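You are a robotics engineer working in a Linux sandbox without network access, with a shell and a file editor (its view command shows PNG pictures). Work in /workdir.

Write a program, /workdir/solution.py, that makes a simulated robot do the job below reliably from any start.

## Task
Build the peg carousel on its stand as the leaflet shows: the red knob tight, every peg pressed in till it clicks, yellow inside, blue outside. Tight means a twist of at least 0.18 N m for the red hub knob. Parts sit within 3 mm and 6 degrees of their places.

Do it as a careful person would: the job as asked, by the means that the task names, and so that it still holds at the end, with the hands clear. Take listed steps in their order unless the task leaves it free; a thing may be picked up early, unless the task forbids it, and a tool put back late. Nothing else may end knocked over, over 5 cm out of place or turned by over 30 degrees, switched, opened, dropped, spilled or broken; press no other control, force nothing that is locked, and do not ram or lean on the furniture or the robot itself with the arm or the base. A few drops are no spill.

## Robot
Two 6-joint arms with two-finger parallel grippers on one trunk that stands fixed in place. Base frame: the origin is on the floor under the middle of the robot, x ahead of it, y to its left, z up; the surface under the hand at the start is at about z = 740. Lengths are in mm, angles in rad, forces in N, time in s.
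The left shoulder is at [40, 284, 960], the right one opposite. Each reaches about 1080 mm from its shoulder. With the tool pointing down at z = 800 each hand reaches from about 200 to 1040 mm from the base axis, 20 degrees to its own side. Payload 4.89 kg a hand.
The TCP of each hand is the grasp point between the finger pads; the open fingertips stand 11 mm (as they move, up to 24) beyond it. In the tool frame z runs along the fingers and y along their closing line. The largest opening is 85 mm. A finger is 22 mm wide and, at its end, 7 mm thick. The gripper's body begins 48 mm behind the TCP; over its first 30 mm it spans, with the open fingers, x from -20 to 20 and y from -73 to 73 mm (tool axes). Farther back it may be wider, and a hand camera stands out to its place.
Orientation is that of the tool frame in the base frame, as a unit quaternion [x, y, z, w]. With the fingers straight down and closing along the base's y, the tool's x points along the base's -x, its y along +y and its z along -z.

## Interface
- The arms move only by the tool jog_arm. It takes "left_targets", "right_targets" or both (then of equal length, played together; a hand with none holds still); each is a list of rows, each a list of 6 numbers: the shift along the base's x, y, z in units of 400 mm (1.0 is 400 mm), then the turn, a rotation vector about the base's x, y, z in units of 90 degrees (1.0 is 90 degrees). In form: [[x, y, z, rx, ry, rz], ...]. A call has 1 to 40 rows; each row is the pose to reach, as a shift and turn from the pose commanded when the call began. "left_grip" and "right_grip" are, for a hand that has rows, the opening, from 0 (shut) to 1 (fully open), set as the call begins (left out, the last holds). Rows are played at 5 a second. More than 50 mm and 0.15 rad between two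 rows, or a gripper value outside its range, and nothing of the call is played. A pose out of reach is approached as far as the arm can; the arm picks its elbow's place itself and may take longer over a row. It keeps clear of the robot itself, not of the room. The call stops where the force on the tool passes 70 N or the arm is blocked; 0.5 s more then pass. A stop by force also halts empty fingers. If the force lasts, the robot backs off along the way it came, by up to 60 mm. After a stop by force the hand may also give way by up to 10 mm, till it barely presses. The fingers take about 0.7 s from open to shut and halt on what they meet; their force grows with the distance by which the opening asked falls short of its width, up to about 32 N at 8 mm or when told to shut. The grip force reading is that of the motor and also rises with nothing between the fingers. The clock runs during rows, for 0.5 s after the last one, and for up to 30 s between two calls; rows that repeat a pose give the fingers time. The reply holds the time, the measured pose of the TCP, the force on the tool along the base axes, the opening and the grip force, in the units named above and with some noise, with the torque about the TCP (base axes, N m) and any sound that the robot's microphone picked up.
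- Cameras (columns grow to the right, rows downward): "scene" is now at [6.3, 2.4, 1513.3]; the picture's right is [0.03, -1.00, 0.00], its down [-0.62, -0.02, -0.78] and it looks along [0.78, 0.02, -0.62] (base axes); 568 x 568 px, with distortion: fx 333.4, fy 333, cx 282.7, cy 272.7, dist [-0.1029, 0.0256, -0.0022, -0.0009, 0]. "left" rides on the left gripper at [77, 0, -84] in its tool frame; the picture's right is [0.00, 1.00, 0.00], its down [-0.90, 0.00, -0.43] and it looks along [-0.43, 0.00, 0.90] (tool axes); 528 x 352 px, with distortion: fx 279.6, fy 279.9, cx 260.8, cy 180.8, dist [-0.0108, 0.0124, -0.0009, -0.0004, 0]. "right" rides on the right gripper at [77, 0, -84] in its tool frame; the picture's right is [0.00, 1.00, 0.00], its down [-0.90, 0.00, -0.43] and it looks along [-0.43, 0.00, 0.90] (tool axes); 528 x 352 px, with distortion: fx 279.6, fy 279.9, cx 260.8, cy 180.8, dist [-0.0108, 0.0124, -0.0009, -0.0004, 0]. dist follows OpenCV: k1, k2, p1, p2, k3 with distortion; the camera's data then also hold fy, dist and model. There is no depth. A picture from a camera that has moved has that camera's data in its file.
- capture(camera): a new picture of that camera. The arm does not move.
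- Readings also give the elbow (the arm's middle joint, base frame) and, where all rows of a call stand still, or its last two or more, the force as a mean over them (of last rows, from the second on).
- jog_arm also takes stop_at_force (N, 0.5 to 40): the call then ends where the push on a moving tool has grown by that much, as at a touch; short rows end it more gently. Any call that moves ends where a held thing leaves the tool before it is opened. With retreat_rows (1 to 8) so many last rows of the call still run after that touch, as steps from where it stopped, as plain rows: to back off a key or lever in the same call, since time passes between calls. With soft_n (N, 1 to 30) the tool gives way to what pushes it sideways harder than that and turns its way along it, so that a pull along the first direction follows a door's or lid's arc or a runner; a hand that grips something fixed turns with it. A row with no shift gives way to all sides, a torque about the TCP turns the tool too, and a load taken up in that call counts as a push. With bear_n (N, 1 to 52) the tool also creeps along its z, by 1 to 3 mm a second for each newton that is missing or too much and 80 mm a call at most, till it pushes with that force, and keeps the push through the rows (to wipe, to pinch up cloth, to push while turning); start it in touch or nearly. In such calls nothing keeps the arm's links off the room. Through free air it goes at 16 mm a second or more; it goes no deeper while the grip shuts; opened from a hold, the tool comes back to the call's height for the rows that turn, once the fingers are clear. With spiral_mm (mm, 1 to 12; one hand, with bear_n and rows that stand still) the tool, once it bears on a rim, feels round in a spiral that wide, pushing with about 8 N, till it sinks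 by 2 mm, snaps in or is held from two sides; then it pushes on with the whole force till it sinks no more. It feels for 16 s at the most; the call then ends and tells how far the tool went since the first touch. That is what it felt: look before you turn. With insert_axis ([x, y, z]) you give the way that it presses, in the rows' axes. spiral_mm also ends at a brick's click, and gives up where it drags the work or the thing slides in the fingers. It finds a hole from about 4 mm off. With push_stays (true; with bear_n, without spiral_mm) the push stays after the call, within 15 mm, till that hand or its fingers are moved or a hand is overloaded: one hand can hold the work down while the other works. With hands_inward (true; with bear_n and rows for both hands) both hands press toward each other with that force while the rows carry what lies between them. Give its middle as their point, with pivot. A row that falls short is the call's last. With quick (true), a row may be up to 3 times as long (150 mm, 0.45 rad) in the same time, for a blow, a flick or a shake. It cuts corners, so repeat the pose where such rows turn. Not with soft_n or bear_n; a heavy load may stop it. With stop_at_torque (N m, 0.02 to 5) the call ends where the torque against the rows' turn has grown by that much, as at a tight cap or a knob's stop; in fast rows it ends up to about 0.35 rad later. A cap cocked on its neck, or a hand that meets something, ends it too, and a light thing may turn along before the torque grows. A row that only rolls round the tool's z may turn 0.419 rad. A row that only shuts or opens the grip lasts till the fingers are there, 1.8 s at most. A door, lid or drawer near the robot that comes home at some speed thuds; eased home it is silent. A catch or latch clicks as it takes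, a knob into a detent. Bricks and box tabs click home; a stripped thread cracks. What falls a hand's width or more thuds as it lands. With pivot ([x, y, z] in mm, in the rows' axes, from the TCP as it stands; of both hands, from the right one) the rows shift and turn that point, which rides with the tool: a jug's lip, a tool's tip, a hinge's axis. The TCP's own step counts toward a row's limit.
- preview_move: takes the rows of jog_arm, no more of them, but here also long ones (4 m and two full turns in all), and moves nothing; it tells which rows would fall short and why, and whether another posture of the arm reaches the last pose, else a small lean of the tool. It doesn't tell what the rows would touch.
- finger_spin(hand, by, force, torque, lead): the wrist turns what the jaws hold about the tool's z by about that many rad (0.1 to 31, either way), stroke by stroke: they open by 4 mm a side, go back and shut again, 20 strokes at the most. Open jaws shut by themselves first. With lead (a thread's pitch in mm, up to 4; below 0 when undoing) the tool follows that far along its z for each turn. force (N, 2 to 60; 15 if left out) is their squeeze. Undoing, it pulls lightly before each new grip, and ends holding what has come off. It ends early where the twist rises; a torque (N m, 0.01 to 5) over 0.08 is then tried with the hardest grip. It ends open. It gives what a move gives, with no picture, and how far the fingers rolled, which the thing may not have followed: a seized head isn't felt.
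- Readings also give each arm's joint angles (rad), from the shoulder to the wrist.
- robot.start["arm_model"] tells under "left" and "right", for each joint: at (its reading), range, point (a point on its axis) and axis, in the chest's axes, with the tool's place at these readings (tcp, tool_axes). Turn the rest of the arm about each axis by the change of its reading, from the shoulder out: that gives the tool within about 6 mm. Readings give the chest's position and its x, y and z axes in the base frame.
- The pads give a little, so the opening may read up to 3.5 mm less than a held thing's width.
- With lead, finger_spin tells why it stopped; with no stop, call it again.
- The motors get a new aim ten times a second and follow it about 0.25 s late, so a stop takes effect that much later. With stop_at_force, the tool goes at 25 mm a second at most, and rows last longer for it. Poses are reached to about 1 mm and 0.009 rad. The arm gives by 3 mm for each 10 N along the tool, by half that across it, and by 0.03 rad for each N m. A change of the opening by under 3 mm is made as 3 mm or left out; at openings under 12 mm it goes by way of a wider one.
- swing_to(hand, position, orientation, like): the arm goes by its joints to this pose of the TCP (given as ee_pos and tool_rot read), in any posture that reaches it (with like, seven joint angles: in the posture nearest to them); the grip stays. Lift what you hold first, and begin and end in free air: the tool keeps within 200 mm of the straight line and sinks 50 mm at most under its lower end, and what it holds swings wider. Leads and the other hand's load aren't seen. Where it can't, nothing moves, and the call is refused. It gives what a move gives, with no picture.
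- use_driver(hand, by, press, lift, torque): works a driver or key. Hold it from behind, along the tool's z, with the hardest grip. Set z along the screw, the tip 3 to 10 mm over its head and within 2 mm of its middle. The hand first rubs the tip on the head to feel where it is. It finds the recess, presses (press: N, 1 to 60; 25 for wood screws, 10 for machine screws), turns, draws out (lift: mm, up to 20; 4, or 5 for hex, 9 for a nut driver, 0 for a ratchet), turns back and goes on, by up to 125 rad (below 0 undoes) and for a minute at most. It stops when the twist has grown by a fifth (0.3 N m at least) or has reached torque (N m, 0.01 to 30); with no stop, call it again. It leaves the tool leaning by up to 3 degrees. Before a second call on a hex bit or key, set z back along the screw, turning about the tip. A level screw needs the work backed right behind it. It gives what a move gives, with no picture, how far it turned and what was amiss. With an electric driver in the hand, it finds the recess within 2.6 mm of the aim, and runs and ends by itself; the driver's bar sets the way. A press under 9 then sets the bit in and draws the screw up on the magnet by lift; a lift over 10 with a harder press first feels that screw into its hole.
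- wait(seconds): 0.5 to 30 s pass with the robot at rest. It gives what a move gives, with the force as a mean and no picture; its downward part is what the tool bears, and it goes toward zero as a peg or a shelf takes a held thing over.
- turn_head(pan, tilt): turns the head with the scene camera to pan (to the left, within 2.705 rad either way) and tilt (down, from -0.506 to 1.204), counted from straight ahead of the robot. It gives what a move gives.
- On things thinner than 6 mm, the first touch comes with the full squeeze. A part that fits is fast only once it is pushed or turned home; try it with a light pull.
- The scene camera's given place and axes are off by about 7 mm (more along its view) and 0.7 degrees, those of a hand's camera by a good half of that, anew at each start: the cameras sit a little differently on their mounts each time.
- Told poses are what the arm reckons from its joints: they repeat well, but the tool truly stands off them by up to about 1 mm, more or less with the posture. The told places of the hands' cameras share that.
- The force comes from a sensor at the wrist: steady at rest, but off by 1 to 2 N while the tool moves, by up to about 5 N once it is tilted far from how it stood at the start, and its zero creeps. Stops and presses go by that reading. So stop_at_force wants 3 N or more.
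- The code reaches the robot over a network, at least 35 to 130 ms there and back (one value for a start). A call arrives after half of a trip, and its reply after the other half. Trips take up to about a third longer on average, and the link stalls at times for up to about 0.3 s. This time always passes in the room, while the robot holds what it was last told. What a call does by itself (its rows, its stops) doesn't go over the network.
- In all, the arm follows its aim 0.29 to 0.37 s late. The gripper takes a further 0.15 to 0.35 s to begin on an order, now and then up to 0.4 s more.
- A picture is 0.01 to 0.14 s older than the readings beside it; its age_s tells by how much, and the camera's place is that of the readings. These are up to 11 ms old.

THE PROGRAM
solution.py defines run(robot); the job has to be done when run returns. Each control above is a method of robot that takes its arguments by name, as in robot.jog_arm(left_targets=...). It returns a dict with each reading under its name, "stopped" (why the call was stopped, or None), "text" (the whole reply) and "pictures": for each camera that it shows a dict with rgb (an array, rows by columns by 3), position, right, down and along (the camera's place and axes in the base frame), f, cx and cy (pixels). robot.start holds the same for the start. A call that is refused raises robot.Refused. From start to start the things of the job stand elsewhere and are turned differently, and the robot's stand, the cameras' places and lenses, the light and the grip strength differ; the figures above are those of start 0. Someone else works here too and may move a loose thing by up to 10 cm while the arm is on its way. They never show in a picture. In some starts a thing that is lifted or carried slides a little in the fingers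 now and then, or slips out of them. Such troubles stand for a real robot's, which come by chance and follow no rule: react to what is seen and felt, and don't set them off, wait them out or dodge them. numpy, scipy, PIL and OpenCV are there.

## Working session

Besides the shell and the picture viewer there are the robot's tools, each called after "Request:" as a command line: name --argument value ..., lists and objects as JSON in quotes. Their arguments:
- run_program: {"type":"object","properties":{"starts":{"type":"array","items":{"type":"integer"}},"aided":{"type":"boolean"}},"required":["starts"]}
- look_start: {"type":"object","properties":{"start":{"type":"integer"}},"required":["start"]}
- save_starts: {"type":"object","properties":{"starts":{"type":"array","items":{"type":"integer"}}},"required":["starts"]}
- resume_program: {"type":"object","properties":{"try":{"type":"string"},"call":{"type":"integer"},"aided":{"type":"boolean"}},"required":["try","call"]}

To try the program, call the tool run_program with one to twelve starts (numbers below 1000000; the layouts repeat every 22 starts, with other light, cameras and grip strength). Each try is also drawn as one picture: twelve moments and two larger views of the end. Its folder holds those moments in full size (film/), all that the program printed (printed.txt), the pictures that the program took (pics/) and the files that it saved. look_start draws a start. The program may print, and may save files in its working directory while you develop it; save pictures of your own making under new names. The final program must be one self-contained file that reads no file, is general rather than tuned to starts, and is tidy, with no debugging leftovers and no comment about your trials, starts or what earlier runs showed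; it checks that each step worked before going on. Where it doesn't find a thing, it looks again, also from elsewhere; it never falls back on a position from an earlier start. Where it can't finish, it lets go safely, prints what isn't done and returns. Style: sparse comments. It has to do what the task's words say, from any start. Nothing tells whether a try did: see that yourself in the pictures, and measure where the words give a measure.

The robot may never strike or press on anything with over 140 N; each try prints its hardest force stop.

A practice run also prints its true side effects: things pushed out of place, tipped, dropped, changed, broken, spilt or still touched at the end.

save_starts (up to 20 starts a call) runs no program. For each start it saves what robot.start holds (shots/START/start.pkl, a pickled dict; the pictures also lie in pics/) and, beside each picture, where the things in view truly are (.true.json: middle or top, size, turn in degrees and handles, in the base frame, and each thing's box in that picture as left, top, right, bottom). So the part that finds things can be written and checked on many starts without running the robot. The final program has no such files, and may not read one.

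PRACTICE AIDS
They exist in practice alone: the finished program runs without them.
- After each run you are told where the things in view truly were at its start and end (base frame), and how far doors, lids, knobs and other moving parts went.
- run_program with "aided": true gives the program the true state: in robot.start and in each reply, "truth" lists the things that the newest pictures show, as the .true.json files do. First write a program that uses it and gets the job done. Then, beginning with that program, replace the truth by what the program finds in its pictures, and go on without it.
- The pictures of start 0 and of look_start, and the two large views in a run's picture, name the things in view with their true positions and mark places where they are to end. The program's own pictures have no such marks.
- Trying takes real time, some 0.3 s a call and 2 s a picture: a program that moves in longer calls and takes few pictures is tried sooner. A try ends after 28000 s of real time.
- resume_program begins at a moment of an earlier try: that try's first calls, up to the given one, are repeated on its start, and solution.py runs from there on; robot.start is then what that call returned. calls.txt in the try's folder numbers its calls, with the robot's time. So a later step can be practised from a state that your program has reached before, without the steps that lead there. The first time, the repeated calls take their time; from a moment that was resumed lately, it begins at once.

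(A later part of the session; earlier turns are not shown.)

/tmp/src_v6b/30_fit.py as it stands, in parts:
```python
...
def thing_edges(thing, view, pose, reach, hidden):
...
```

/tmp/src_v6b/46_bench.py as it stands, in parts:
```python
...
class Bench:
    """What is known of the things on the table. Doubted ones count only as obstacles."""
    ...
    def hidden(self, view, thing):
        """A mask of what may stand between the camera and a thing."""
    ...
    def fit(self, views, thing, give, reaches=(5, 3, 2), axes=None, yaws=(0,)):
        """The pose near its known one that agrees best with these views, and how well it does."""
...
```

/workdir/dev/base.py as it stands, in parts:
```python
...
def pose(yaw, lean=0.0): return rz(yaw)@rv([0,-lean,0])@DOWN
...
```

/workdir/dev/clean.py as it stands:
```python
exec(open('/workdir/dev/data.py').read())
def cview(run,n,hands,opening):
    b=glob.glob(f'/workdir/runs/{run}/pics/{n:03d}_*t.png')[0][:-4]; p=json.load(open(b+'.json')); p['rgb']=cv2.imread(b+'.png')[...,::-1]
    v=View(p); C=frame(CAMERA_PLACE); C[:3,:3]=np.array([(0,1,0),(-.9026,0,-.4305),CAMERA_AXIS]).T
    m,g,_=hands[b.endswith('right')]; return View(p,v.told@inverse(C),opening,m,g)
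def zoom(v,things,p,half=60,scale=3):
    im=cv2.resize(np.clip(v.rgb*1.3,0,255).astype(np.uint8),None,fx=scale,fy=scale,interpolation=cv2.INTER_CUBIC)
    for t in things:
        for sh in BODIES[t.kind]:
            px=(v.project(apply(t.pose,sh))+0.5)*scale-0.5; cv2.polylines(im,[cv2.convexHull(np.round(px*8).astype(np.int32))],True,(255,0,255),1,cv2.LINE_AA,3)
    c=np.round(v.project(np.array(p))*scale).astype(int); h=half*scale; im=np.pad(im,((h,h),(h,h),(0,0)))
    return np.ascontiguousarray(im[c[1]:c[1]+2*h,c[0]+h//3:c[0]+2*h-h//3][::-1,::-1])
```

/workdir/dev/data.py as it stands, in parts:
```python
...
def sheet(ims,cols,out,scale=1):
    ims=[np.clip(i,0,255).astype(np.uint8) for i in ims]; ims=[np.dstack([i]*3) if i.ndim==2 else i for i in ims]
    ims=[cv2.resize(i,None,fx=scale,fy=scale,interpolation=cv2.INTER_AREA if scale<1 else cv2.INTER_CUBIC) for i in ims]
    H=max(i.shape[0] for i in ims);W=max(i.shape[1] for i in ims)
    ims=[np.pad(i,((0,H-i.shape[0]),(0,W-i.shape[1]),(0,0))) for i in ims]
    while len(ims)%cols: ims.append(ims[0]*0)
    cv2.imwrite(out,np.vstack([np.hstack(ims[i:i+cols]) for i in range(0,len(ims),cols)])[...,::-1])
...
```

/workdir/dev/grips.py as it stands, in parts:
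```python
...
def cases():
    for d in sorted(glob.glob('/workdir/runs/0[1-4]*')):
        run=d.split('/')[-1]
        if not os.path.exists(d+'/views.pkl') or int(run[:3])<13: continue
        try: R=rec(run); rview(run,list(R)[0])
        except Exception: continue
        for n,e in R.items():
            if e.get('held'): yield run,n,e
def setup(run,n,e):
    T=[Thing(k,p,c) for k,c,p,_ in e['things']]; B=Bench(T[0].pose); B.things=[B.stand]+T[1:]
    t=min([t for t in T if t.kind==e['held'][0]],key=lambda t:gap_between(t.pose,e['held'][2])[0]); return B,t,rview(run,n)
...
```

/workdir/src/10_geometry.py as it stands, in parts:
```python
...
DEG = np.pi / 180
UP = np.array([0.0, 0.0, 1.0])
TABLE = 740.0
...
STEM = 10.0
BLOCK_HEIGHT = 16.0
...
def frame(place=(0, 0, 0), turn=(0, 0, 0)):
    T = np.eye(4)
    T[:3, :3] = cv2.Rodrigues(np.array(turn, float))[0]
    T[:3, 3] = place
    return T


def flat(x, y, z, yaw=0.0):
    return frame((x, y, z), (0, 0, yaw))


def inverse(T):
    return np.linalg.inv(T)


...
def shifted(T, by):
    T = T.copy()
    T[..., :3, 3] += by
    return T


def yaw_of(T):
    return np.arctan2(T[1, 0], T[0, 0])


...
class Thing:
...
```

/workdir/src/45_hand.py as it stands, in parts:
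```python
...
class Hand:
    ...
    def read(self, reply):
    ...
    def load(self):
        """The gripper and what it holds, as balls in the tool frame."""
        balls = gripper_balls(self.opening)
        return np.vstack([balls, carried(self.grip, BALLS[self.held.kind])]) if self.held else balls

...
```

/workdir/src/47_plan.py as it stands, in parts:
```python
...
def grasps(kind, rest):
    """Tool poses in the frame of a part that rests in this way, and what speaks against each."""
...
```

```bash
cd /workdir && cat dev/data.py | head -60; ls runs/040_start3312 runs/035_start3312 | head -30; cat dev/trace.py | head -70
```

```text
import pickle,glob,sys,time
for f in sorted(glob.glob('/workdir/src/[0-4]*.py')): exec(compile(open(f).read(),f,'exec'))
np.set_printoptions(precision=2,suppress=True,linewidth=200)
STARTS=[1,2,3,5,7,8,9,12,14,16,18,19]
def raw(s): return pickle.load(open(f'/workdir/runs/006_start{s}/views.pkl','rb'))
def views(s): return {k:View(d['pic'],d['tool'],d['opening']) for k,d in raw(s).items()}
def sheet(ims,cols,out,scale=1):
    ims=[np.clip(i,0,255).astype(np.uint8) for i in ims]; ims=[np.dstack([i]*3) if i.ndim==2 else i for i in ims]
    ims=[cv2.resize(i,None,fx=scale,fy=scale,interpolation=cv2.INTER_AREA if scale<1 else cv2.INTER_CUBIC) for i in ims]
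    H=max(i.shape[0] for i in ims);W=max(i.shape[1] for i in ims)
    ims=[np.pad(i,((0,H-i.shape[0]),(0,W-i.shape[1]),(0,0))) for i in ims]
    while len(ims)%cols: ims.append(ims[0]*0)
    cv2.imwrite(out,np.vstack([np.hstack(ims[i:i+cols]) for i in range(0,len(ims),cols)])[...,::-1])
def calviews(s):
    C=pickle.load(open('/workdir/dev/cal.pkl','rb')); V=views(s)
    for k,v in V.items(): x=C[s,k[0]]; v.remount(np.r_[x[3:6],x[6:9]/300])
    return V,flat(*C[s,'l'][:3])
def old(n,run='004_start0'):
    x0=np.load('/workdir/dev/x0.npy'); d=pickle.load(open(f'/workdir/runs/{run}/{n}.pkl','rb')); side='left' if n[0] in 'LAG' else 'right'; r=d['r']
    x=x0[8:14] if side=='left' else x0[14:20]
    return View(d['pic'],frame(r[side+'_ee_pos'],Rotation.from_quat(r[side+'_tool_rot']).as_rotvec()),r[side+'_opening'],np.r_[x[:3],x[3:]/200])
def plane(o,u,w,a0,a1,b0,b1,res):
    A,B=np.meshgrid(np.arange(a0,a1,res),np.arange(b1,b0,-res)); return np.array(o,float)+A[...,None]*u+B[...,None]*w
def grid(im,a0,b1,res,step=5):
    im=np.ascontiguousarray(np.clip(im,0,255).astype(np.uint8)); h,w=im.shape[:2]
    for k in range(-200,200,step):
        x=int(round((k-a0)/res)); y=int(round((b1-k)/res))
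        if 0<=x<w: im[::8,x]=(255,0,0); k%(2*step) or cv2.putText(im,str(k),(x+1,10),0,0.35,(255,0,255),1)
        if 0<=y<h: im[y,::8]=(255,0,0); k%(2*step) or cv2.putText(im,str(k),(0,y-2),0,0.35,(255,0,255),1)
    return im
import json
def rec(run): return {d['n']:d for d in pickle.load(open(f'/workdir/runs/{run}/views.pkl','rb'))}
_REC={}
def rview(run,n):
    R=_REC.get(run) or _REC.setdefault(run,rec(run)); d=R[n]; F=sorted([f for f in glob.glob(f'/workdir/runs/{run}/pics/*t.png') if '/000_' not in f],key=lambda f:int(f.split('/')[-1].split('_')[0]))
    assert len(F)==len(R),(len(F),len(R))
    b=F[list(R).index(n)][:-4]; p=json.load(open(b+'.json')); p['rgb']=cv2.imread(b+'.png')[...,::-1]
    return View(p,d['tool'],d['opening'],d['mount'],d['gain'])
def drawn(run,n,scale=1,over=True):
    v=rview(run,n); im=cv2.resize(np.clip(v.rgb,0,255).astype(np.uint8),None,fx=scale,fy=scale,interpolation=cv2.INTER_CUBIC)
    for k,c,p,pl in _REC[run][n]['things'] if over else ():
        for sh in () if k in('stand','leaflet') else BODIES[k] if p[2,2]<.7 else FACES.get(k,BODIES[k]):
            px=(v.project(apply(p,sh))+0.5)*scale-0.5
            if abs(px).max()<3000: cv2.polylines(im,[cv2.convexHull(np.round(px*8).astype(np.int32))],True,(255,0,255),1,cv2.LINE_AA,3)
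    im=np.ascontiguousarray(im[::-1,::-1]); cv2.putText(im,str(n),(4,16),0,0.6,(255,255,0),2); return im
def state(run,n):
    d=rec(run)[n]
    class Rb: start=pickle.load(open('/workdir/shots/0/start.pkl','rb'))
    T=[]
    for k,c,p,pl in d['things']: t=Thing(k,p,c); t.fitted_to=T[0] if pl else None; T.append(t)
    B=Bench(T[0].pose); B.things=[B.stand]+T[1:]; H=[Hand(Rb,x) for x in('left','right')]
    for h in H: h.pose=h.aim=Planner.parked(h)
    h=H[d['side']=='right']; h.pose=h.aim=d['tool']; h.opening=d['opening']
    if d['held']: h.take(min([t for t in T if t.kind==d['held'][0]],key=lambda t:gap_between(t.pose,d['held'][2])[0]))
    return B,Planner(B,H),h
class Rb: pass
def bench_of(s):
    V,H=calviews(s); rb=Rb(); rb.start=pickle.load(open(f'/workdir/shots/{s}/start.pkl','rb'))
    H=H@flat(0,0,0,hub_yaw([v for k,v in V.items() if 'cal' in k],H))
    for side in 'lr':
runs/035_start3312:
calls.txt
film
film.png
pics
printed.txt
solution.py

runs/040_start3312:
calls.txt
film
film.png
log.txt
pics
printed.txt
solution.py
states.pkl
views.pkl


import pickle,time,traceback,warnings; warnings.filterwarnings("ignore","Gimbal")
np.set_printoptions(precision=2,suppress=True,linewidth=220)
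_LOG=open('log.txt','w',buffering=1); _VIEWS=[]; _ST={'t':0,'n':0}
def log(*a): print('%4d %6.1f'%(_ST['n'],_ST['t']),*a,file=_LOG)
def P6(T): return '%s rpy%s'%(T[:3,3],Rotation.from_matrix(T[:3,:3]).as_euler('xyz',degrees=True).round(1))
class Spy:
    def __init__(s,r): s._r=r; s.start=r.start; s.Refused=r.Refused
    def __getattr__(s,name):
        f=getattr(s._r,name)
        def call(**k):
            _ST['n']+=1
            try: r=f(**k)
            except s.Refused as e: log('REFUSED',name,e); raise
            if name=='capture': return r
            _ST['t']=r.get('t',_ST['t']); side=k.get('hand') or ('left' if 'left_targets' in k else 'right')
            keys=tuple(x+':' for x in r); extra=[l for l in r['text'].split('\n') if l and not l.startswith(('t:','left_','right_','chest','head pan','truth','left joints allow','right joints allow'))]
            log('   ',name[:4],side[0],len(k.get(side+'_targets',())),{a:(round(b,2) if isinstance(b,float) else b) for a,b in k.items() if 'targets' not in a and a!='hand'} or '','p',r[side+'_ee_pos'],'F',r[side+'_wrist_force'],'o',r[side+'_opening'],' | '.join(extra).replace('the force on the tool changed by as much as was asked; the commanded pose now lies on the row\'s line, as far along as the tool got','FORCE'))
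            _ST['r']=r
            return r
        return call
def _wrap(owner,name,before=None,after=None):
    f=owner[name] if isinstance(owner,dict) else getattr(owner,name,None)
    if f is None: return
    def g(*a,**k):
        if before: log(name,before(*a,**k))
        t=time.process_time()
        try: r=f(*a,**k)
        except Setback as e: log('SETBACK in',name,e); raise
        if after: log('  ',name,after(r,*a,**k),'(%.1fs)'%(time.process_time()-t) if time.process_time()-t>0.5 else '')
        return r
    if isinstance(owner,dict): owner[name]=g
    else: setattr(owner,name,g)
def _look(v,h):
    _VIEWS.append(dict(n=_ST['n'],side=h.side,tool=h.pose,opening=h.opening,mount=h.mount,gain=h.gain,held=h.held and (h.held.kind,h.held.colour,h.held.pose),things=[(t.kind,t.colour,t.pose,bool(t.fitted_to)) for t in _ST['w'].bench.things] if _ST.get('w') and _ST['w'].bench else []))
    pickle.dump(_VIEWS,open('views.pkl','wb')); return h.side
_wrap(Hand,'look',None,_look)
_wrap(globals(),'fit_pose',None,lambda r,m,pose,*a,**k:'share %.2f moved %s'%(r[1],P6(inverse(pose)@r[0])) if not _ST.get('quiet') else '')
_wrap(globals(),'calibrate',None,lambda r,*a:'mount %s stand %s share %.2f'%(r[0]*(1,1,1,57.3,57.3,57.3),r[1][:3,3],r[2]))
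_n=Bench.notice; _l=log
def _notice(s,*a,**k):
    global log
    log=lambda *a:None
    try: r=_n(s,*a,**k)
    finally: log=_l
    log('   notice loose',{k:len(s.loose(k)) for k in('arm','disc','knob','peg')}); return r
Bench.notice=_notice
_wrap(Worker,'__init__',lambda s,*a:_ST.update(w=s))
_wrap(Worker,'pick',lambda s,w:'%s %s rest %d %s lean %.0f'%(w.hand.side,w.part.name,w.part.rest,P6(w.part.pose),np.arcsin((w.part.pose@w.grasp)[2,0])/-DEG))
_wrap(Worker,'set_down',lambda s,h,spot,*a,**k:P6(spot))
_wrap(Worker,'slip_on',lambda s,h,spot,*a,**k:P6(spot))
def _quiet(name,after):
    f=getattr(Bench,name)
    def g(s,*a,**k):
        global log
        old=log; log=lambda *a:None; p0=getattr(a[1],'pose',None)
        try: r=f(s,*a,**k)
        finally: log=old
        log('  ',name,after(r,s,p0,*a,**k)); return r
    setattr(Bench,name,g)
_quiet('fit',lambda r,s,p0,v,t,*a,**k:'%s share %.2f moved %s'%(t.kind,r[1],P6(inverse(p0)@r[0])))
_quiet('spot_stray',lambda r,*a:r is not None and P6(r))
_quiet('notice_stray',lambda r,s,*a:'missing %s last %s rest %d %s'%(s.missing(),s.things[-1].name,s.things[-1].rest,P6(s.things[-1].pose)))
_STATES={}
def snap(w):
    B=w.bench; T=B.things
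    _STATES[_ST['n']]=dict(things=[(t.kind,t.pose,t.colour,T.index(t.fitted_to) if t.fitted_to in T else None) for t in T],grid=B.grid[160,160],facing=B.facing,bare=np.packbits(B.bare>0.7),hands=[(h.mount,h.gain,h.aim) for h in w.hands])
    pickle.dump(_STATES,open('states.pkl','wb')); return '====='
def restore(w,d):
```

```bash
cd /workdir && cat > dev/grips2.py <<'EOF'
__name__='x'
exec(open('/workdir/dev/grips.py').read())
out=[]
for run,n,e in cases():
    if e['held'][0]!='peg': continue
    B,t,v=setup(run,n,e); p,s=B.fit([v],t,(.5,.5,0,0,0,0),(3,2))
    q,s2=B.fit([v],t,(3,0.3,5,0.005,0.1,0.005),(12,8,5,3,2),v.tool@flat(0,0,12))
    g,s3=B.fit([v],t,(.5,.5,10,0,0,0),(12,8,5,3,2))
    out.append((run,n,t.name,t.rest,s,s2,s3,(q-t.pose)[:3,3],(g-t.pose)[:3,3],np.arcsin(v.tool[2,0])/-DEG))
pickle.dump(out,open('/tmp/grips2.pkl','wb')); print(len(out))
for o in out:
    if o[4]<0.75: print(*o[:4],'%.2f %.2f %.2f'%o[4:7],o[7].round(1),o[8].round(1),'lean %.0f'%o[9],'A'*int(o[5]>o[4]+.15),'G'*int(o[6]>o[4]+.15))
EOF
time python3 dev/grips2.py
```

```text
1203
013_start3 236 yellow peg 0 0.55 0.95 0.90 [-1.1  0.7 -1.9] [-0.3  0.3 -2.1] lean 0 A G
013_start5 237 yellow peg 0 0.58 0.81 0.75 [-0.7  0.6 -3.4] [ 0.1  0.4 -4.4] lean 10 A G
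013_start5 263 yellow peg 0 0.72 0.83 0.88 [ 0.6  0.2 -3.4] [ 0.2  0.3 -2.5] lean 10  G
013_start5 492 blue peg 0 0.00 0.00 0.00 [0. 0. 0.] [0. 0. 0.] lean 40  
013_start7 586 blue peg 0 0.00 0.00 0.00 [0. 0. 0.] [0. 0. 0.] lean 45  
014_start11 348 yellow peg 0 0.71 0.83 0.89 [-0.3 -0.2  3.1] [ 0.1 -0.2  3.1] lean 35  G
014_start4 403 yellow peg 0 0.00 0.00 0.00 [0. 0. 0.] [0. 0. 0.] lean 35  
015_start10 299 yellow peg 0 0.00 0.00 0.00 [0. 0. 0.] [0. 0. 0.] lean 35  
015_start10 306 yellow peg 0 0.00 0.00 0.00 [0. 0. 0.] [0. 0. 0.] lean 34  
015_start10 313 yellow peg 0 0.00 0.00 0.00 [0. 0. 0.] [0. 0. 0.] lean 35  
015_start10 320 yellow peg 0 0.00 0.00 0.00 [0. 0. 0.] [0. 0. 0.] lean 35  
015_start10 327 yellow peg 0 0.00 0.00 0.00 [0. 0. 0.] [0. 0. 0.] lean 35  
015_start10 334 yellow peg 0 0.00 0.00 0.00 [0. 0. 0.] [0. 0. 0.] lean 35  
015_start10 341 yellow peg 0 0.00 0.00 0.00 [0. 0. 0.] [0. 0. 0.] lean 34  
015_start13 249 yellow peg 0 0.63 0.59 0.54 [-1.1 -0.1  0.5] [-0.1  0.2  0.2] lean 45  
015_start13 256 yellow peg 0 0.00 0.00 0.00 [0. 0. 0.] [0. 0. 0.] lean 44  
015_start13 263 yellow peg 0 0.00 0.00 0.00 [0. 0. 0.] [0. 0. 0.] lean 45  
015_start13 270 yellow peg 0 0.00 0.00 0.00 [0. 0. 0.] [0. 0. 0.] lean 45  
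015_start13 277 yellow peg 0 0.00 0.00 0.00 [0. 0. 0.] [0. 0. 0.] lean 45  
015_start13 284 yellow peg 0 0.00 0.00 0.00 [0. 0. 0.] [0. 0. 0.] lean 45  
015_start13 323 yellow peg 0 0.00 0.00 0.00 [0. 0. 0.] [0. 0. 0.] lean 35  
015_start13 330 yellow peg 0 0.68 1.00 1.00 [ 1.9  0.5 -1.7] [-0.   0.  -1.6] lean 35 A G
015_start15 504 yellow peg 0 0.52 0.79 0.48 [1.  1.9 0.6] [0.1 0.2 1.4] lean -60 A 
015_start6 275 yellow peg 2 0.60 0.68 0.60 [-1.5 -0.8  0.3] [ 0.1  0.  -0.2] lean 10  
015_start6 290 yellow peg 0 0.00 0.00 0.00 [0. 0. 0.] [0. 0. 0.] lean 40  
015_start6 563 yellow peg 0 0.62 0.95 0.94 [ 0.5 -0.4  0.1] [ 0.5 -0.1  6. ] lean -40 A G
015_start6 632 blue peg 0 0.63 0.61 0.54 [-7.3 -1.5  0.3] [-0.2 -0.  -0.6] lean 60  
015_start6 920 blue peg 0 0.62 0.93 0.84 [ 0.5 -0.2 -1.5] [ 0.3 -0.1  3.3] lean -50 A G
018_start10 1067 yellow peg 2 0.71 0.77 0.78 [-0.5 -0.9 -2.2] [-0.3 -0.3 -3.3] lean -50  
018_start13 308 yellow peg 0 0.00 0.00 0.00 [0. 0. 0.] [0. 0. 0.] lean 52  
018_start13 521 yellow peg 0 0.51 0.79 0.80 [-0.3  0.1  4. ] [-0.2  0.   3.4] lean 5 A G
018_start13 574 yellow peg 0 0.70 0.82 0.73 [-0.5  3.1 -2.5] [0.  0.1 1.1] lean 10  
018_start13 649 yellow peg 0 0.00 0.00 0.00 [0. 0. 0.] [0. 0. 0.] lean 35  
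018_start13 973 blue peg 0 0.73 0.97 1.00 [ 0.6 -0.8  0.2] [ 0.5 -0.6  4.8] lean -40 A G
018_start13 1197 blue peg 2 0.55 0.82 0.71 [-1.4  1.7 -2.8] [-1.2  1.5 -1.9] lean -10 A G
018_start13 1226 blue peg 0 0.56 0.96 0.94 [ 0.  -0.5 -3. ] [ 0.1 -0.4 -2.9] lean 10 A G
018_start15 264 yellow peg 0 0.71 0.89 0.84 [-0.3  0.5 -0.4] [-0.3  0.5  2.6] lean -45 A 
018_start17 400 yellow peg 0 0.74 0.79 0.77 [ 2.  -4.3  0.1] [-0.  -0.6  0.3] lean 62  
018_start6 307 yellow peg 0 0.62 0.75 0.69 [-4.8 -1.   0.1] [-0.  -0.3 -0.2] lean 60  
018_start6 646 yellow peg 0 0.00 0.00 0.00 [0. 0. 0.] [0. 0. 0.] lean -47  
018_start6 780 blue peg 0 0.71 0.69 0.69 [ 1.3  0.1 -0.3] [ 0.2 -0.1 -0.3] lean 60  
018_start6 1048 blue peg 0 0.54 0.94 0.67 [ 0.8  0.3 -0. ] [0.5 0.4 7.1] lean -40 A 
021_start26 359 yellow peg 0 0.73 0.79 0.67 [-0.2  1.1  0.4] [ 0.   0.2 -0.9] lean -10  
021_start28 283 yellow peg 0 0.74 0.73 0.75 [ 0.1 -0.1 -0.6] [ 0.1  0.  -0.3] lean 10  
021_start31 319 yellow peg 0 0.74 0.98 1.00 [ 0.5  0.6 -3.4] [ 0.4  0.2 -3. ] lean 0 A G
021_start32 297 yellow peg 0 0.70 0.83 0.67 [ 0.8 -4.3  2.7] [ 0.3  0.3 -6.1] lean 5  
021_start32 323 yellow peg 0 0.74 0.88 0.88 [-0.2 -0.9 -0.6] [ 0.2 -0.6 -1.1] lean 15  
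021_start33 336 yellow peg 0 0.74 0.95 0.78 [-0.4  1.7  0.8] [-0.3  0.5  0. ] lean 0 A 
021_start33 605 blue peg 0 0.00 1.00 0.00 [ 1.7 -0.7  0.3] [0. 0. 0.] lean 40 A 
021_start35 331 yellow peg 0 0.72 0.76 0.71 [ 0.6  0.2 -0.5] [ 0.6  0.2 -0.2] lean 10  
021_start41 260 yellow peg 0 0.72 0.86 0.67 [ 0.2  1.7 -3.1] [ 0.4  0.1 -0.4] lean -0  
021_start41 285 yellow peg 0 0.74 0.73 0.76 [-0.3  0.9 -0.2] [-0.2  0.  -1.2] lean 5  
021_start41 353 yellow peg 0 0.42 0.77 0.41 [-0.2  1.1 -0.1] [-0.1  0.3 -4.2] lean -55 A 
021_start41 475 blue peg 0 0.67 0.86 0.86 [-0.2  0.2 -2.1] [-0.1  0.1 -2.1] lean 15 A G
021_start41 498 blue peg 0 0.00 0.93 0.93 [ 1.8 -0.7 -2.7] [ 0.1  0.1 -2.5] lean 35 A G
021_start41 500 blue peg 0 0.67 0.82 0.84 [ 0.5 -0.2 -2.2] [ 0.1 -0.  -1.9] lean 35 A G
021_start41 523 blue peg 0 0.00 0.00 0.00 [0. 0. 0.] [0. 0. 0.] lean 40  
023_start22 497 blue peg 0 0.68 0.90 0.93 [-0.3  0.7 -1. ] [-0.2  0.4 -1.2] lean 25 A G
023_start22 546 blue peg 0 0.00 0.92 0.92 [ 0.5  0.3 -1.1] [ 0.  -0.  -1.1] lean 40 A G
023_start29 517 blue peg 0 0.00 0.00 0.00 [0. 0. 0.] [0. 0. 0.] lean 45  
023_start30 319 yellow peg 0 0.74 0.77 0.75 [-0.4  0.8  0.1] [ 0.1  0.1 -0.9] lean 10  
023_start44 320 yellow peg 0 0.72 0.74 0.76 [-0.2  0.2 -0.8] [-0.2 -0.1 -1.1] lean 5  
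023_start44 533 blue peg 0 0.71 0.93 0.71 [ 4.3  2.6 -0.4] [-0.   0.1 -0.1] lean 40 A 
024_start1102 310 yellow peg 0 0.74 0.84 0.74 [-0.6  2.5 -3. ] [-0.   0.3 -3.9] lean 10  
024_start1102 363 yellow peg 0 0.00 0.00 0.00 [0. 0. 0.] [0. 0. 0.] lean -45  
024_start1102 365 yellow peg 0 0.00 0.00 0.00 [0. 0. 0.] [0. 0. 0.] lean -45  
024_start1102 375 yellow peg 0 0.00 1.00 0.00 [ 3.  -2.7 -0.8] [0. 0. 0.] lean -45 A 
024_start1104 294 yellow peg 0 0.67 0.76 0.79 [-0.2 -0.4 -3.6] [-0.3 -0.1 -3.1] lean 6  
024_start1104 342 yellow peg 0 0.75 0.75 0.73 [ 0.4 -2.3  1.7] [-0.1  0.1 -1.5] lean 10  
024_start1104 504 blue peg 0 0.61 0.91 0.89 [ 0.4  1.2 -4.2] [-0.1  0.6 -3.2] lean 20 A G
024_start1104 506 blue peg 0 0.62 0.91 0.91 [ 0.1  1.2 -3.8] [-0.3  0.7 -3.4] lean 20 A G
024_start1109 360 yellow peg 0 0.51 0.97 0.95 [-0.4 -0.8 -2.5] [-0.3 -0.4 -2.5] lean -0 A G
024_start1109 362 yellow peg 0 0.55 1.00 0.97 [-0.5 -0.6 -2.6] [-0.3 -0.4 -2.4] lean -0 A G
024_start1109 417 blue peg 0 0.71 0.97 0.90 [-0.6 -0.6 -1.9] [-0.1 -0.4 -2.8] lean -0 A G
024_start1109 419 blue peg 0 0.46 1.00 0.95 [-0.8 -0.7 -2.6] [-0.3 -0.5 -2.8] lean -0 A G
024_start1110 215 yellow peg 0 0.62 0.95 0.95 [-0.6  0.6 -2. ] [-0.2  0.3 -2.8] lean 0 A G
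024_start1110 217 yellow peg 0 0.57 0.95 1.00 [-0.6  0.4 -2.9] [-0.3  0.3 -2.5] lean -0 A G
024_start1110 481 blue peg 0 0.65 0.91 0.87 [ 0.6  0.2 -2.7] [ 0.3 -0.  -2.3] lean 25 A G
024_start1110 510 blue peg 0 0.66 0.82 0.82 [-0.4  0.4 -1.6] [ 0.1  0.2 -1.9] lean 30 A G
024_start1111 299 yellow peg 0 0.74 0.87 0.82 [ 0.1  0.3 -0.4] [0.2 0.3 0.9] lean 0  
024_start1111 512 blue peg 0 0.74 0.70 0.74 [ 3.7 -2.1 -0.1] [ 0.  -0.1  0.2] lean 30  
024_start1119 474 blue peg 0 0.68 0.84 0.79 [ 0.7 -0.3  0.6] [0.1 0.1 0.6] lean 35 A 
030_start71 295 yellow peg 0 0.65 0.88 0.85 [-0.9 -0.2 -2.2] [-0.3 -0.3 -1.9] lean 11 A G
030_start71 525 blue peg 0 0.00 0.00 0.00 [0. 0. 0.] [0. 0. 0.] lean 44  
032_start108 389 yellow peg 0 0.74 0.81 0.80 [ 2.1  0.  -4.2] [-0.1 -0.3 -0.3] lean 0  
032_start70 397 yellow peg 0 0.57 0.93 0.80 [ 2.8 -0.2  0.4] [0.5 0.5 1.6] lean 35 A G
032_start74 354 yellow peg 0 0.73 0.90 0.76 [-0.1 -1.1 -0.7] [ 0.2 -0.5  0.1] lean -0 A 
032_start74 356 yellow peg 0 0.71 1.00 0.72 [-0.8 -1.3  0.8] [-0.3 -0.4  0.6] lean -0 A 
032_start76 423 yellow peg 0 0.70 0.94 0.89 [-0.2 -0.3 -2.8] [-0.3 -0.3 -1.4] lean 10 A G
032_start93 382 yellow peg 0 0.71 0.76 0.71 [-0.1  0.5 -0.1] [-0.   0.1 -0.5] lean -55  
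040_start3303 543 blue peg 0 0.67 0.88 0.89 [ 0.6 -0.3 -3. ] [ 0.3 -0.1 -2.8] lean 20 A G
040_start3312 371 yellow peg 0 0.74 0.89 0.89 [ 1.7 -0.6  0.4] [ 0.5 -0.2  1.2] lean 30 A G
040_start3312 482 blue peg 0 0.73 0.98 0.94 [ 0.3  0.1 -2.3] [ 0.2  0.  -2.3] lean 6 A G
real	1m3.652s
user	1m2.029s
sys	0m1.005s
```

```bash
cd /workdir && cat runs/035_start3312/printed.txt; sed -n 262,285p runs/035_start3312/calls.txt | cut -c1-160; grep -n "LIFT\b" src/*.py | head -3; sed -n 70,100p dev/trace.py
```

```text
Setback: the white arm has slipped out.
Setback: the white arm has slipped out.
Setback: the yellow peg did not go in.
Setback: the blue peg is not to be felt in its place.
The carousel is built.
262 607.0 s jog_arm
263 607.9 s jog_arm
264 608.8 s jog_arm
265 609.9 s jog_arm
266 610.8 s jog_arm
267 611.6 s jog_arm
268 613.1 s jog_arm
269 614.4 s jog_arm
270 615.9 s jog_arm
271 619.8 s jog_arm
272 621.7 s jog_arm
273 621.8 s capture
274 624.2 s jog_arm
275 627.9 s jog_arm
276 627.9 s capture
277 628.8 s jog_arm
278 631.2 s jog_arm
279 632.4 s jog_arm
280 632.5 s capture
281 633.9 s jog_arm
282 639.1 s jog_arm
283 640.5 s jog_arm
284 640.6 s capture
285 641.7 s jog_arm
src/47_plan.py:6:LIFT = {"arm": 22.0, "disc": 36.0, "knob": 22.0, "peg": 19.0}
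src/47_plan.py:80:        self.stages = np.array([self.tools, backed(self.tools, kind), shifted(self.tools, LIFT[kind] * UP)])
src/50_job.py:214:        if not hand.line(shifted(hand.aim, LIFT[hand.held.kind] * UP), stop_at_force=20):
def restore(w,d):
    T=[Thing(*t[:3]) for t in d['things']]
    for t,e in zip(T,d['things']): t.fitted_to=None if e[3] is None else T[e[3]]
    w.bench=B=Bench(frame(d['grid'])); B.stand=T[0]; B.things=T; B.facing=d['facing']; B.bare[:]=np.unpackbits(d['bare'])[:B.bare.size].reshape(B.bare.shape); w.planner=Planner(B,w.hands)
    for h,e in zip(w.hands,d['hands']): h.mount,h.gain,h.aim=e
def revive(robot,run,n):
    w=Job(Spy(robot)); _ST['n']=n; restore(w,pickle.load(open(f'/workdir/runs/{run}/states.pkl','rb'))[n]); return w
for _name in ('drag','recover','tighten','inspect','check_grip','leave','push_home','put_away','straighten','search'): _wrap(Job,_name,lambda *a,**k:'')
for _name in ('clearing','righting','stopover','drag'): _wrap(Planner,_name,None,lambda r,s,p,*a:'PLAN %s %s %s'%(p.name,p.middle.round(),bool(r)))
def _tb(name):
    f=getattr(Job,name)
    def g(s):
        try: return f(s)
        except Setback: raise
        except Exception: log('CRASH',traceback.format_exc()); raise
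    setattr(Job,name,g)
_tb('build'); _tb('stand_clear')
_wrap(Job,'touch',None,lambda r,*a:'TOUCH %.1f lean %.0f'%(r[1],np.arccos(min(1,-r[0].pose[2,2]))/DEG))
_lw=Worker.lower
def _lower(*a,**k): r=_lw(*a,**k); log('   lower HEIGHT %.1f'%r); return r
Worker.lower=staticmethod(_lower)
_wrap(Job,'fit_part',lambda s,sort:'%s %s'%(sort,snap(s)))
_wrap(Job,'inspect',None,lambda r,s:'ARMS %s'%np.array([wrap(yaw_of(a.pose)-yaw_of(s.slot_of(a)))/DEG for a in s.bench.fitted('arm')]).round(1))
```

```bash
cd /workdir && cat > /tmp/g3.py <<'EOF'
exec(open('/workdir/dev/clean.py').read())
S=pickle.load(open('/workdir/runs/040_start3312/states.pkl','rb'))
hands=S[max(S)]['hands']
ims=[]
for n in (266,268,272,274,493,497,499):
    try: v=cview('035_start3312',n,hands,10.5)
    except IndexError: print('no',n); continue
    ims.append(np.ascontiguousarray(np.clip(v.rgb*1.2,0,255)[::-1,::-1]))
sheet(ims,3,'/tmp/a.png')
EOF
python3 /tmp/g3.py; ls runs/035_start3312/pics | grep -E "^(26|27|49)[0-9]_.*png"
```

```text
no 266
no 274
no 493
264_right.png
268_right.png
272_right.png
490_right.png
494_right.png
497_right.png
499_right.png
```

```bash
cd /workdir && grep -n "def grasps" -A32 src/47_plan.py | head -70; cat > /tmp/g3.py <<'EOF'
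exec(open('/workdir/dev/clean.py').read())
S=pickle.load(open('/workdir/runs/040_start3312/states.pkl','rb'))
hands=S[max(S)]['hands']
ims=[]
for n in (264,268,272,494,497,499):
    v=cview('035_start3312',n,hands,10.5)
    ims.append(np.ascontiguousarray(np.clip(v.rgb*1.2,0,255)[::-1,::-1])); print(n,v.tool[:3,3],v.tool[:3,2])
sheet(ims,3,'/tmp/a.png')
EOF
python3 /tmp/g3.py
```

```text
40:def grasps(kind, rest):
41-    """Tool poses in the frame of a part that rests in this way, and what speaks against each."""
42-    if kind == "disc" and rest:
43-        return inverse(RESTS[kind][rest]) @ turned_round(AT_RIM @ flat(0, 0, 0, np.pi / 2), 2), np.zeros(2)
44-    found, all_round = [], kind in ("disc", "knob") and not rest
45-    for lean, yaw in itertools.product(LEANS, np.arange(0, 2, 1 / 16 if all_round else 1) * np.pi):
46-        if all_round:
47-            found.append((pinch(yaw, lean, 5, 12, 31), 0))
48-        elif kind == "knob":
49-            head = apply(RESTS[kind][rest], MIDDLES[kind])
50-            found.append((tool_pose(head, yaw, lean) @ flat(0, 0, 2 - fingertip(31)), 0))
51-            found.append((pinch(yaw, lean, 2, 9, 31), 10))
52-        elif kind == "arm":
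53-            grasp = pinch(yaw, lean, 9.5, 14, 12) if rest else pinch(yaw, lean, 2.5, 11, 12)
54-            found += [(flat(x, 0, 0) @ grasp, 2 * yaw + extra) for x, extra in ((-26, 0), (32, 30), (-43, 30))]
55-        elif rest:
56-            places = ((16, 0, 0), (26, 0, 0), (0, 0, 0), (-14, 0, 0), (28, 5, 4), (28, -5, 4))
57-            found += [(flat(x, y, z) @ pinch(yaw, lean, 2, 11, 12), abs(x - 16) + 20 * z) for x, y, z in places]
58-        else:
59-            found += [(pinch(yaw, lean, lowest, lowest + 14, 12), lowest - 44) for lowest in (44, 55)]
60-    return inverse(RESTS[kind][rest]) @ np.array([pose for pose, _ in found]), np.array([cost for _, cost in found])
61-
62-
63-def backed(T, kind):
64-    """Where the open fingers stand before they slide over a thing."""
65-    along = T[..., :3, 2]
66-    return shifted(T, along * STANDOFF[kind] / np.minimum(along[..., 2:], -0.6))
67-
68-
69-def cheapest(cost):
70-    return np.unravel_index(cost.argmin(), cost.shape) if np.isfinite(cost).any() else None
71-
72-
264 [ 773.22 -149.46  856.07] [ 0.01  0.01 -1.  ]
268 [ 772.46 -150.38  815.08] [ 0.01  0.01 -1.  ]
272 [773.9    2.08 927.8 ] [ 0.    0.01 -1.  ]
494 [ 832.35 -135.86  817.63] [-0.13  0.4  -0.91]
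497 [ 863.13 -101.99  925.57] [-0.04  0.42 -0.9 ]
499 [885.1  -99.58 925.97] [-0.04  0.43 -0.9 ]
```

View /tmp/a.png

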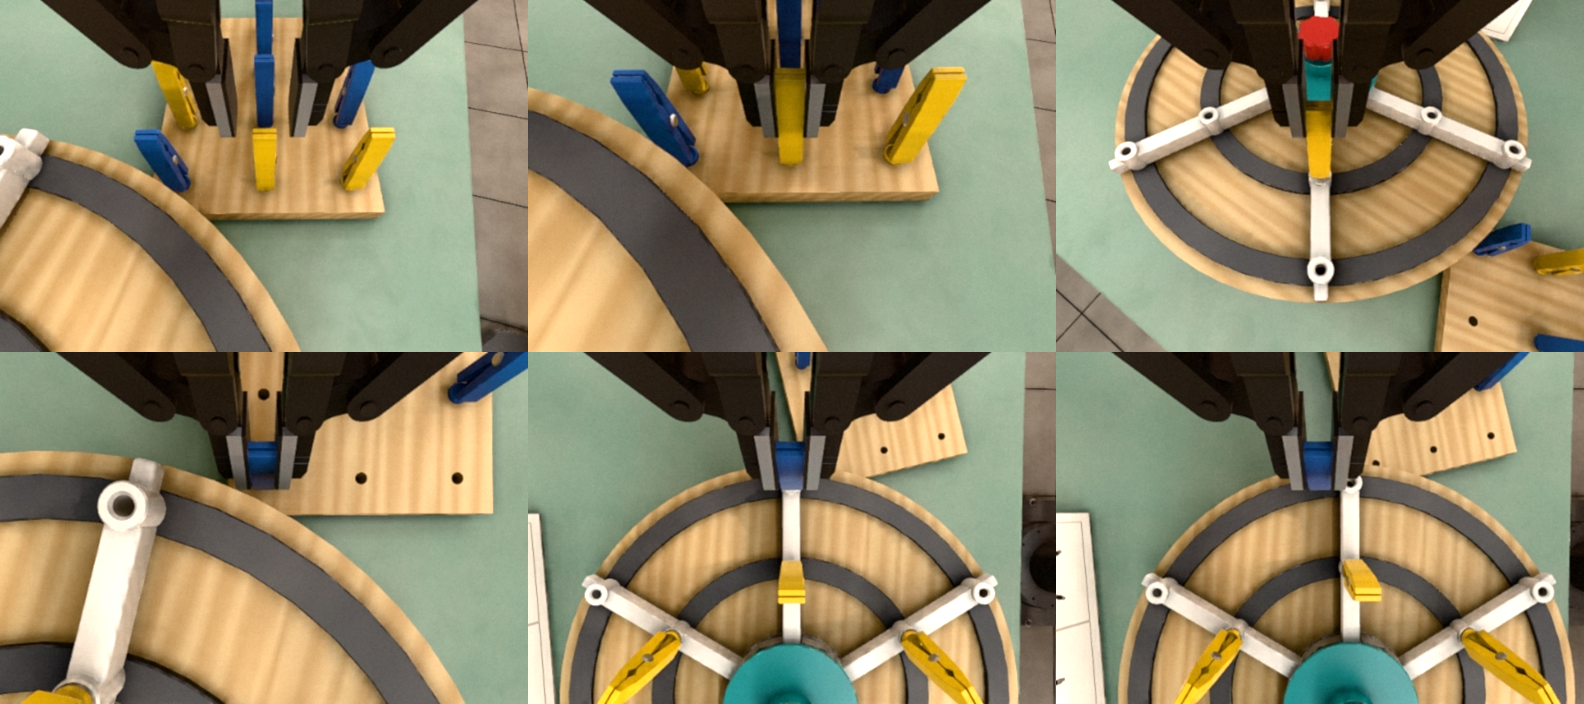

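```bash
cd /workdir && cat > dev/grips2.py <<'EOF'
__name__='x'
exec(open('/workdir/dev/grips.py').read())
def trial(B,t,v,tag,always=False):
    p0=t.pose.copy(); p,s=B.fit([v],t,(.5,.5,0,0,0,0),(3,2))
    if s>=0.75 and not always: return
    F=[]
    for d in (0,10,20):
        t.pose=shifted(p0,-d*UP); g,s3=B.fit([v],t,(.5,.5,5,0,0,0),(8,5,3,2)); n=sum(e.sought for e in thing_edges(t,v,g,2,B.hidden(v,t))); F.append((s3,n,(g-p0)[:3,3].round(1)))
    t.pose=p0; b=max(F,key=lambda f:f[0])
    print(*tag,'lean %.0f'%(np.arcsin(v.tool[2,0])/-DEG),'%.2f |'%s,' | '.join('%.2f n%d z%.1f'%(f[0],f[1],f[2][2]) for f in F),('ACC %s'%b[2])*int(b[0]>s+.15))
S=pickle.load(open('/workdir/runs/040_start3312/states.pkl','rb')); hands=S[max(S)]['hands']
for a,bs,col in ((268,(272,),'yellow'),(494,(497,499),'blue')):
    v=cview('035_start3312',a,hands,10.5); T=v.tool
    best=None
    G,_=grasps('peg',0)
    for g in G:
        p=T@inverse(g)
        if p[2,2]>.998 and abs(p[2,3]-(TABLE+BLOCK_HEIGHT-STEM))<3:
            t=Thing('peg',flat(p[0,3],p[1,3],TABLE+BLOCK_HEIGHT-STEM,yaw_of(p)),col); B=Bench(frame((700,0,0))); B.things=[t]
            q,s=B.fit([v],t,(4,4,0,0,0,0))
            if not best or s>best[1]: best=q,s
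    print(a,best[1],best[0][:3,3])
    for b in bs:
        w=cview('035_start3312',b,hands,10.5); t.pose=w.tool@inverse(T)@best[0]; trial(B,t,w,('3312',b),True)
for run,n,e in cases():
    if e['held'][0]=='peg' and int(run[:3])>=18:
        B,t,v=setup(run,n,e)
        if not t.rest: trial(B,t,v,(run,n))
EOF
time python3 dev/grips2.py
```

```text
268 0.926829268292683 [ 773.65 -150.72  746.  ]
3312 272 lean 0 0.50 | 0.52 n34 z-2.1 | 1.00 n50 z-18.6 | 1.00 n50 z-18.8 ACC [  0.1  -0.3 -18.6]
494 1.0 [ 830.65 -131.12  746.  ]
3312 497 lean -25 1.00 | 1.00 n15 z-1.2 | 1.00 n15 z-2.0 | 0.00 n17 z-20.0 
3312 499 lean -25 0.00 | 0.00 n14 z0.0 | 0.00 n15 z-10.0 | 0.00 n17 z-20.0 
018_start13 308 lean 52 0.00 | 0.00 n5 z0.0 | 0.00 n5 z-10.0 | 0.00 n6 z-20.0 
018_start13 521 lean 5 0.51 | 0.80 n44 z3.4 | 0.77 n44 z3.3 | 0.30 n52 z-17.9 ACC [-0.3 -0.   3.4]
018_start13 574 lean 10 0.70 | 0.72 n44 z1.1 | 0.57 n52 z-2.4 | 0.42 n52 z-13.9 
018_start13 649 lean 35 0.00 | 0.00 n15 z0.0 | 0.00 n13 z-10.0 | 0.00 n12 z-20.0 
018_start13 973 lean -40 0.73 | 1.00 n38 z4.2 | 0.95 n38 z2.6 | 0.65 n34 z-19.8 ACC [ 0.5 -0.5  4.2]
018_start13 1226 lean 10 0.56 | 0.94 n49 z-2.9 | 0.94 n49 z-2.9 | 0.40 n55 z-13.7 ACC [ 0.1 -0.4 -2.9]
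018_start15 264 lean -45 0.71 | 0.84 n37 z2.5 | 0.81 n37 z1.7 | 0.56 n33 z-13.8 
018_start17 400 lean 62 0.74 | 0.79 n57 z0.4 | 0.43 n64 z-8.6 | 0.32 n77 z-20.9 
018_start6 307 lean 60 0.62 | 0.68 n81 z-0.1 | 0.21 n84 z-8.2 | 0.00 n71 z-20.0 
018_start6 646 lean -47 0.00 | 0.00 n22 z0.0 | 0.00 n18 z-10.0 | 0.00 n20 z-20.0 
018_start6 780 lean 60 0.71 | 0.69 n72 z-0.2 | 0.33 n72 z-11.0 | 0.23 n80 z-18.2 
018_start6 1048 lean -40 0.54 | 0.64 n35 z6.4 | 0.48 n36 z-2.5 | 0.47 n34 z-16.6 
021_start26 359 lean -10 0.73 | 0.68 n27 z-0.9 | 0.67 n28 z-2.5 | 0.68 n29 z-3.9 
021_start28 283 lean 10 0.74 | 0.75 n44 z-0.4 | 0.74 n42 z-0.6 | 0.36 n59 z-17.1 
021_start31 319 lean 0 0.74 | 1.00 n36 z-3.0 | 1.00 n37 z-3.1 | 0.00 n47 z-20.0 ACC [ 0.4  0.2 -3. ]
021_start32 297 lean 5 0.70 | 0.80 n45 z-2.8 | 0.67 n47 z-6.2 | 0.42 n54 z-17.8 
021_start32 323 lean 15 0.74 | 0.88 n50 z-1.1 | 0.80 n51 z-1.9 | 0.41 n61 z-17.5 
021_start33 336 lean 0 0.74 | 0.81 n43 z0.1 | 0.76 n38 z-3.0 | 0.26 n49 z-17.8 
021_start33 605 lean 40 0.00 | 0.00 n12 z0.0 | 0.00 n13 z-10.0 | 0.00 n11 z-20.0 
021_start35 331 lean 10 0.72 | 0.71 n46 z-0.2 | 0.70 n46 z-0.7 | 0.33 n53 z-18.6 
021_start41 260 lean -0 0.72 | 0.70 n39 z-0.7 | 0.71 n35 z-1.6 | 0.39 n52 z-17.9 
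021_start41 285 lean 5 0.74 | 0.74 n49 z-1.3 | 0.77 n48 z-1.8 | 0.40 n54 z-17.5 
021_start41 353 lean -55 0.42 | 0.39 n30 z-4.0 | 0.47 n31 z-4.7 | 0.54 n29 z-5.9 
021_start41 475 lean 15 0.67 | 0.86 n50 z-2.1 | 0.86 n50 z-2.2 | 0.35 n58 z-17.4 ACC [-0.1  0.1 -2.1]
021_start41 498 lean 35 0.00 | 0.93 n14 z-2.5 | 0.00 n14 z-10.0 | 0.00 n14 z-20.0 ACC [ 0.1  0.1 -2.5]
021_start41 500 lean 35 0.67 | 0.84 n60 z-1.9 | 0.52 n64 z-9.0 | 0.49 n74 z-21.9 ACC [ 0.1 -0.  -1.9]
021_start41 523 lean 40 0.00 | 0.00 n5 z0.0 | 0.00 n5 z-10.0 | 0.00 n4 z-20.0 
023_start22 497 lean 25 0.68 | 0.93 n56 z-1.2 | 0.58 n59 z-7.1 | 0.32 n68 z-19.4 ACC [-0.2  0.4 -1.2]
023_start22 546 lean 40 0.00 | 0.92 n13 z-1.1 | 0.00 n12 z-10.0 | 0.00 n12 z-20.0 ACC [ 0.  -0.  -1.1]
023_start29 517 lean 45 0.00 | 0.00 n4 z0.0 | 0.00 n4 z-10.0 | 0.00 n4 z-20.0 
023_start30 319 lean 10 0.74 | 0.74 n51 z-0.8 | 0.74 n51 z-1.0 | 0.39 n56 z-17.4 
023_start44 320 lean 5 0.72 | 0.76 n41 z-1.1 | 0.71 n42 z-1.6 | 0.37 n53 z-19.7 
023_start44 533 lean 40 0.71 | 0.71 n14 z-0.1 | 0.00 n12 z-10.0 | 0.00 n14 z-20.0 
024_start1102 310 lean 10 0.74 | 0.74 n45 z-0.1 | 0.74 n48 z-4.0 | 0.44 n52 z-15.9 
024_start1102 363 lean -45 0.00 | 0.00 n21 z0.0 | 0.00 n23 z-10.0 | 0.00 n24 z-20.0 
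024_start1102 365 lean -45 0.00 | 0.00 n21 z0.0 | 0.00 n23 z-10.0 | 0.00 n24 z-20.0 
024_start1102 375 lean -45 0.00 | 0.00 n21 z0.0 | 0.00 n23 z-10.0 | 0.00 n24 z-20.0 
024_start1104 294 lean 6 0.67 | 0.79 n48 z-3.1 | 0.79 n48 z-3.2 | 0.46 n48 z-18.6 
024_start1104 342 lean 10 0.75 | 0.77 n45 z-1.4 | 0.75 n48 z-1.9 | 0.38 n59 z-16.9 
024_start1104 504 lean 20 0.61 | 0.89 n53 z-3.2 | 0.89 n54 z-3.2 | 0.43 n49 z-21.1 ACC [-0.2  0.6 -3.2]
024_start1104 506 lean 20 0.62 | 0.91 n53 z-3.4 | 0.91 n53 z-3.4 | 0.33 n66 z-21.1 ACC [-0.4  0.7 -3.4]
024_start1109 360 lean -0 0.51 | 0.98 n42 z-2.4 | 0.82 n45 z-4.3 | 0.44 n43 z-14.6 ACC [-0.3 -0.4 -2.4]
024_start1109 362 lean -0 0.55 | 0.95 n37 z-2.4 | 0.62 n44 z-8.9 | 0.23 n49 z-19.8 ACC [-0.4 -0.3 -2.4]
024_start1109 417 lean -0 0.71 | 0.93 n38 z-2.7 | 0.93 n37 z-2.8 | 0.22 n47 z-18.7 ACC [-0.2 -0.4 -2.7]
024_start1109 419 lean -0 0.46 | 0.94 n38 z-2.8 | 0.94 n38 z-2.9 | 0.28 n48 z-18.6 ACC [-0.2 -0.5 -2.9]
024_start1110 215 lean 0 0.62 | 1.00 n44 z-2.8 | 0.95 n41 z-2.8 | 0.56 n47 z-13.7 ACC [-0.2  0.2 -2.8]
024_start1110 217 lean -0 0.57 | 1.00 n37 z-2.4 | 1.00 n37 z-2.6 | 0.81 n44 z-4.8 ACC [-0.3  0.3 -2.4]
024_start1110 481 lean 25 0.65 | 0.87 n55 z-2.3 | 0.54 n36 z-11.7 | 0.70 n30 z-20.5 ACC [ 0.3 -0.1 -2.3]
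024_start1110 510 lean 30 0.66 | 0.80 n56 z-1.9 | 0.54 n59 z-8.3 | 0.47 n68 z-18.6 
024_start1111 299 lean 0 0.74 | 0.80 n44 z0.9 | 0.75 n40 z-1.5 | 0.40 n47 z-16.2 
024_start1111 512 lean 30 0.74 | 0.74 n19 z0.2 | 0.65 n19 z-10.5 | 0.67 n21 z-20.5 
024_start1119 474 lean 35 0.68 | 0.79 n19 z0.6 | 0.78 n18 z-10.0 | 0.70 n20 z-19.9 
030_start71 295 lean 11 0.65 | 0.85 n46 z-1.9 | 0.79 n46 z-3.4 | 0.47 n56 z-16.0 ACC [-0.3 -0.3 -1.9]
030_start71 525 lean 44 0.00 | 0.00 n6 z0.0 | 0.00 n7 z-10.0 | 0.00 n5 z-20.0 
032_start108 389 lean 0 0.74 | 0.78 n43 z-0.8 | 0.80 n40 z-1.8 | 0.00 n52 z-20.0 
032_start70 397 lean 35 0.57 | 0.80 n53 z1.6 | 0.47 n58 z-4.9 | 0.37 n69 z-17.8 ACC [0.5 0.5 1.6]
032_start74 354 lean -0 0.73 | 0.77 n40 z0.1 | 0.74 n40 z-2.9 | 0.31 n48 z-17.0 
032_start74 356 lean -0 0.71 | 0.68 n40 z0.5 | 0.65 n40 z0.4 | 0.00 n46 z-20.0 
032_start76 423 lean 10 0.70 | 0.87 n47 z-1.4 | 0.79 n47 z-3.3 | 0.46 n55 z-15.8 ACC [-0.3 -0.3 -1.4]
032_start93 382 lean -55 0.71 | 0.71 n17 z-0.4 | 0.72 n17 z-1.2 | 0.00 n22 z-20.0 
040_start3303 543 lean 20 0.67 | 0.89 n54 z-2.8 | 0.89 n54 z-2.8 | 0.33 n62 z-20.2 ACC [ 0.3 -0.1 -2.8]
040_start3312 371 lean 30 0.74 | 0.93 n55 z0.9 | 0.54 n57 z-4.3 | 0.34 n67 z-18.1 ACC [ 0.6 -0.2  0.9]
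040_start3312 482 lean 6 0.73 | 0.91 n49 z-2.2 | 0.93 n49 z-2.3 | 0.25 n57 z-19.7 ACC [ 0.2 -0.  -2.3]
real	0m23.675s
user	0m22.967s
sys	0m0.481s
```

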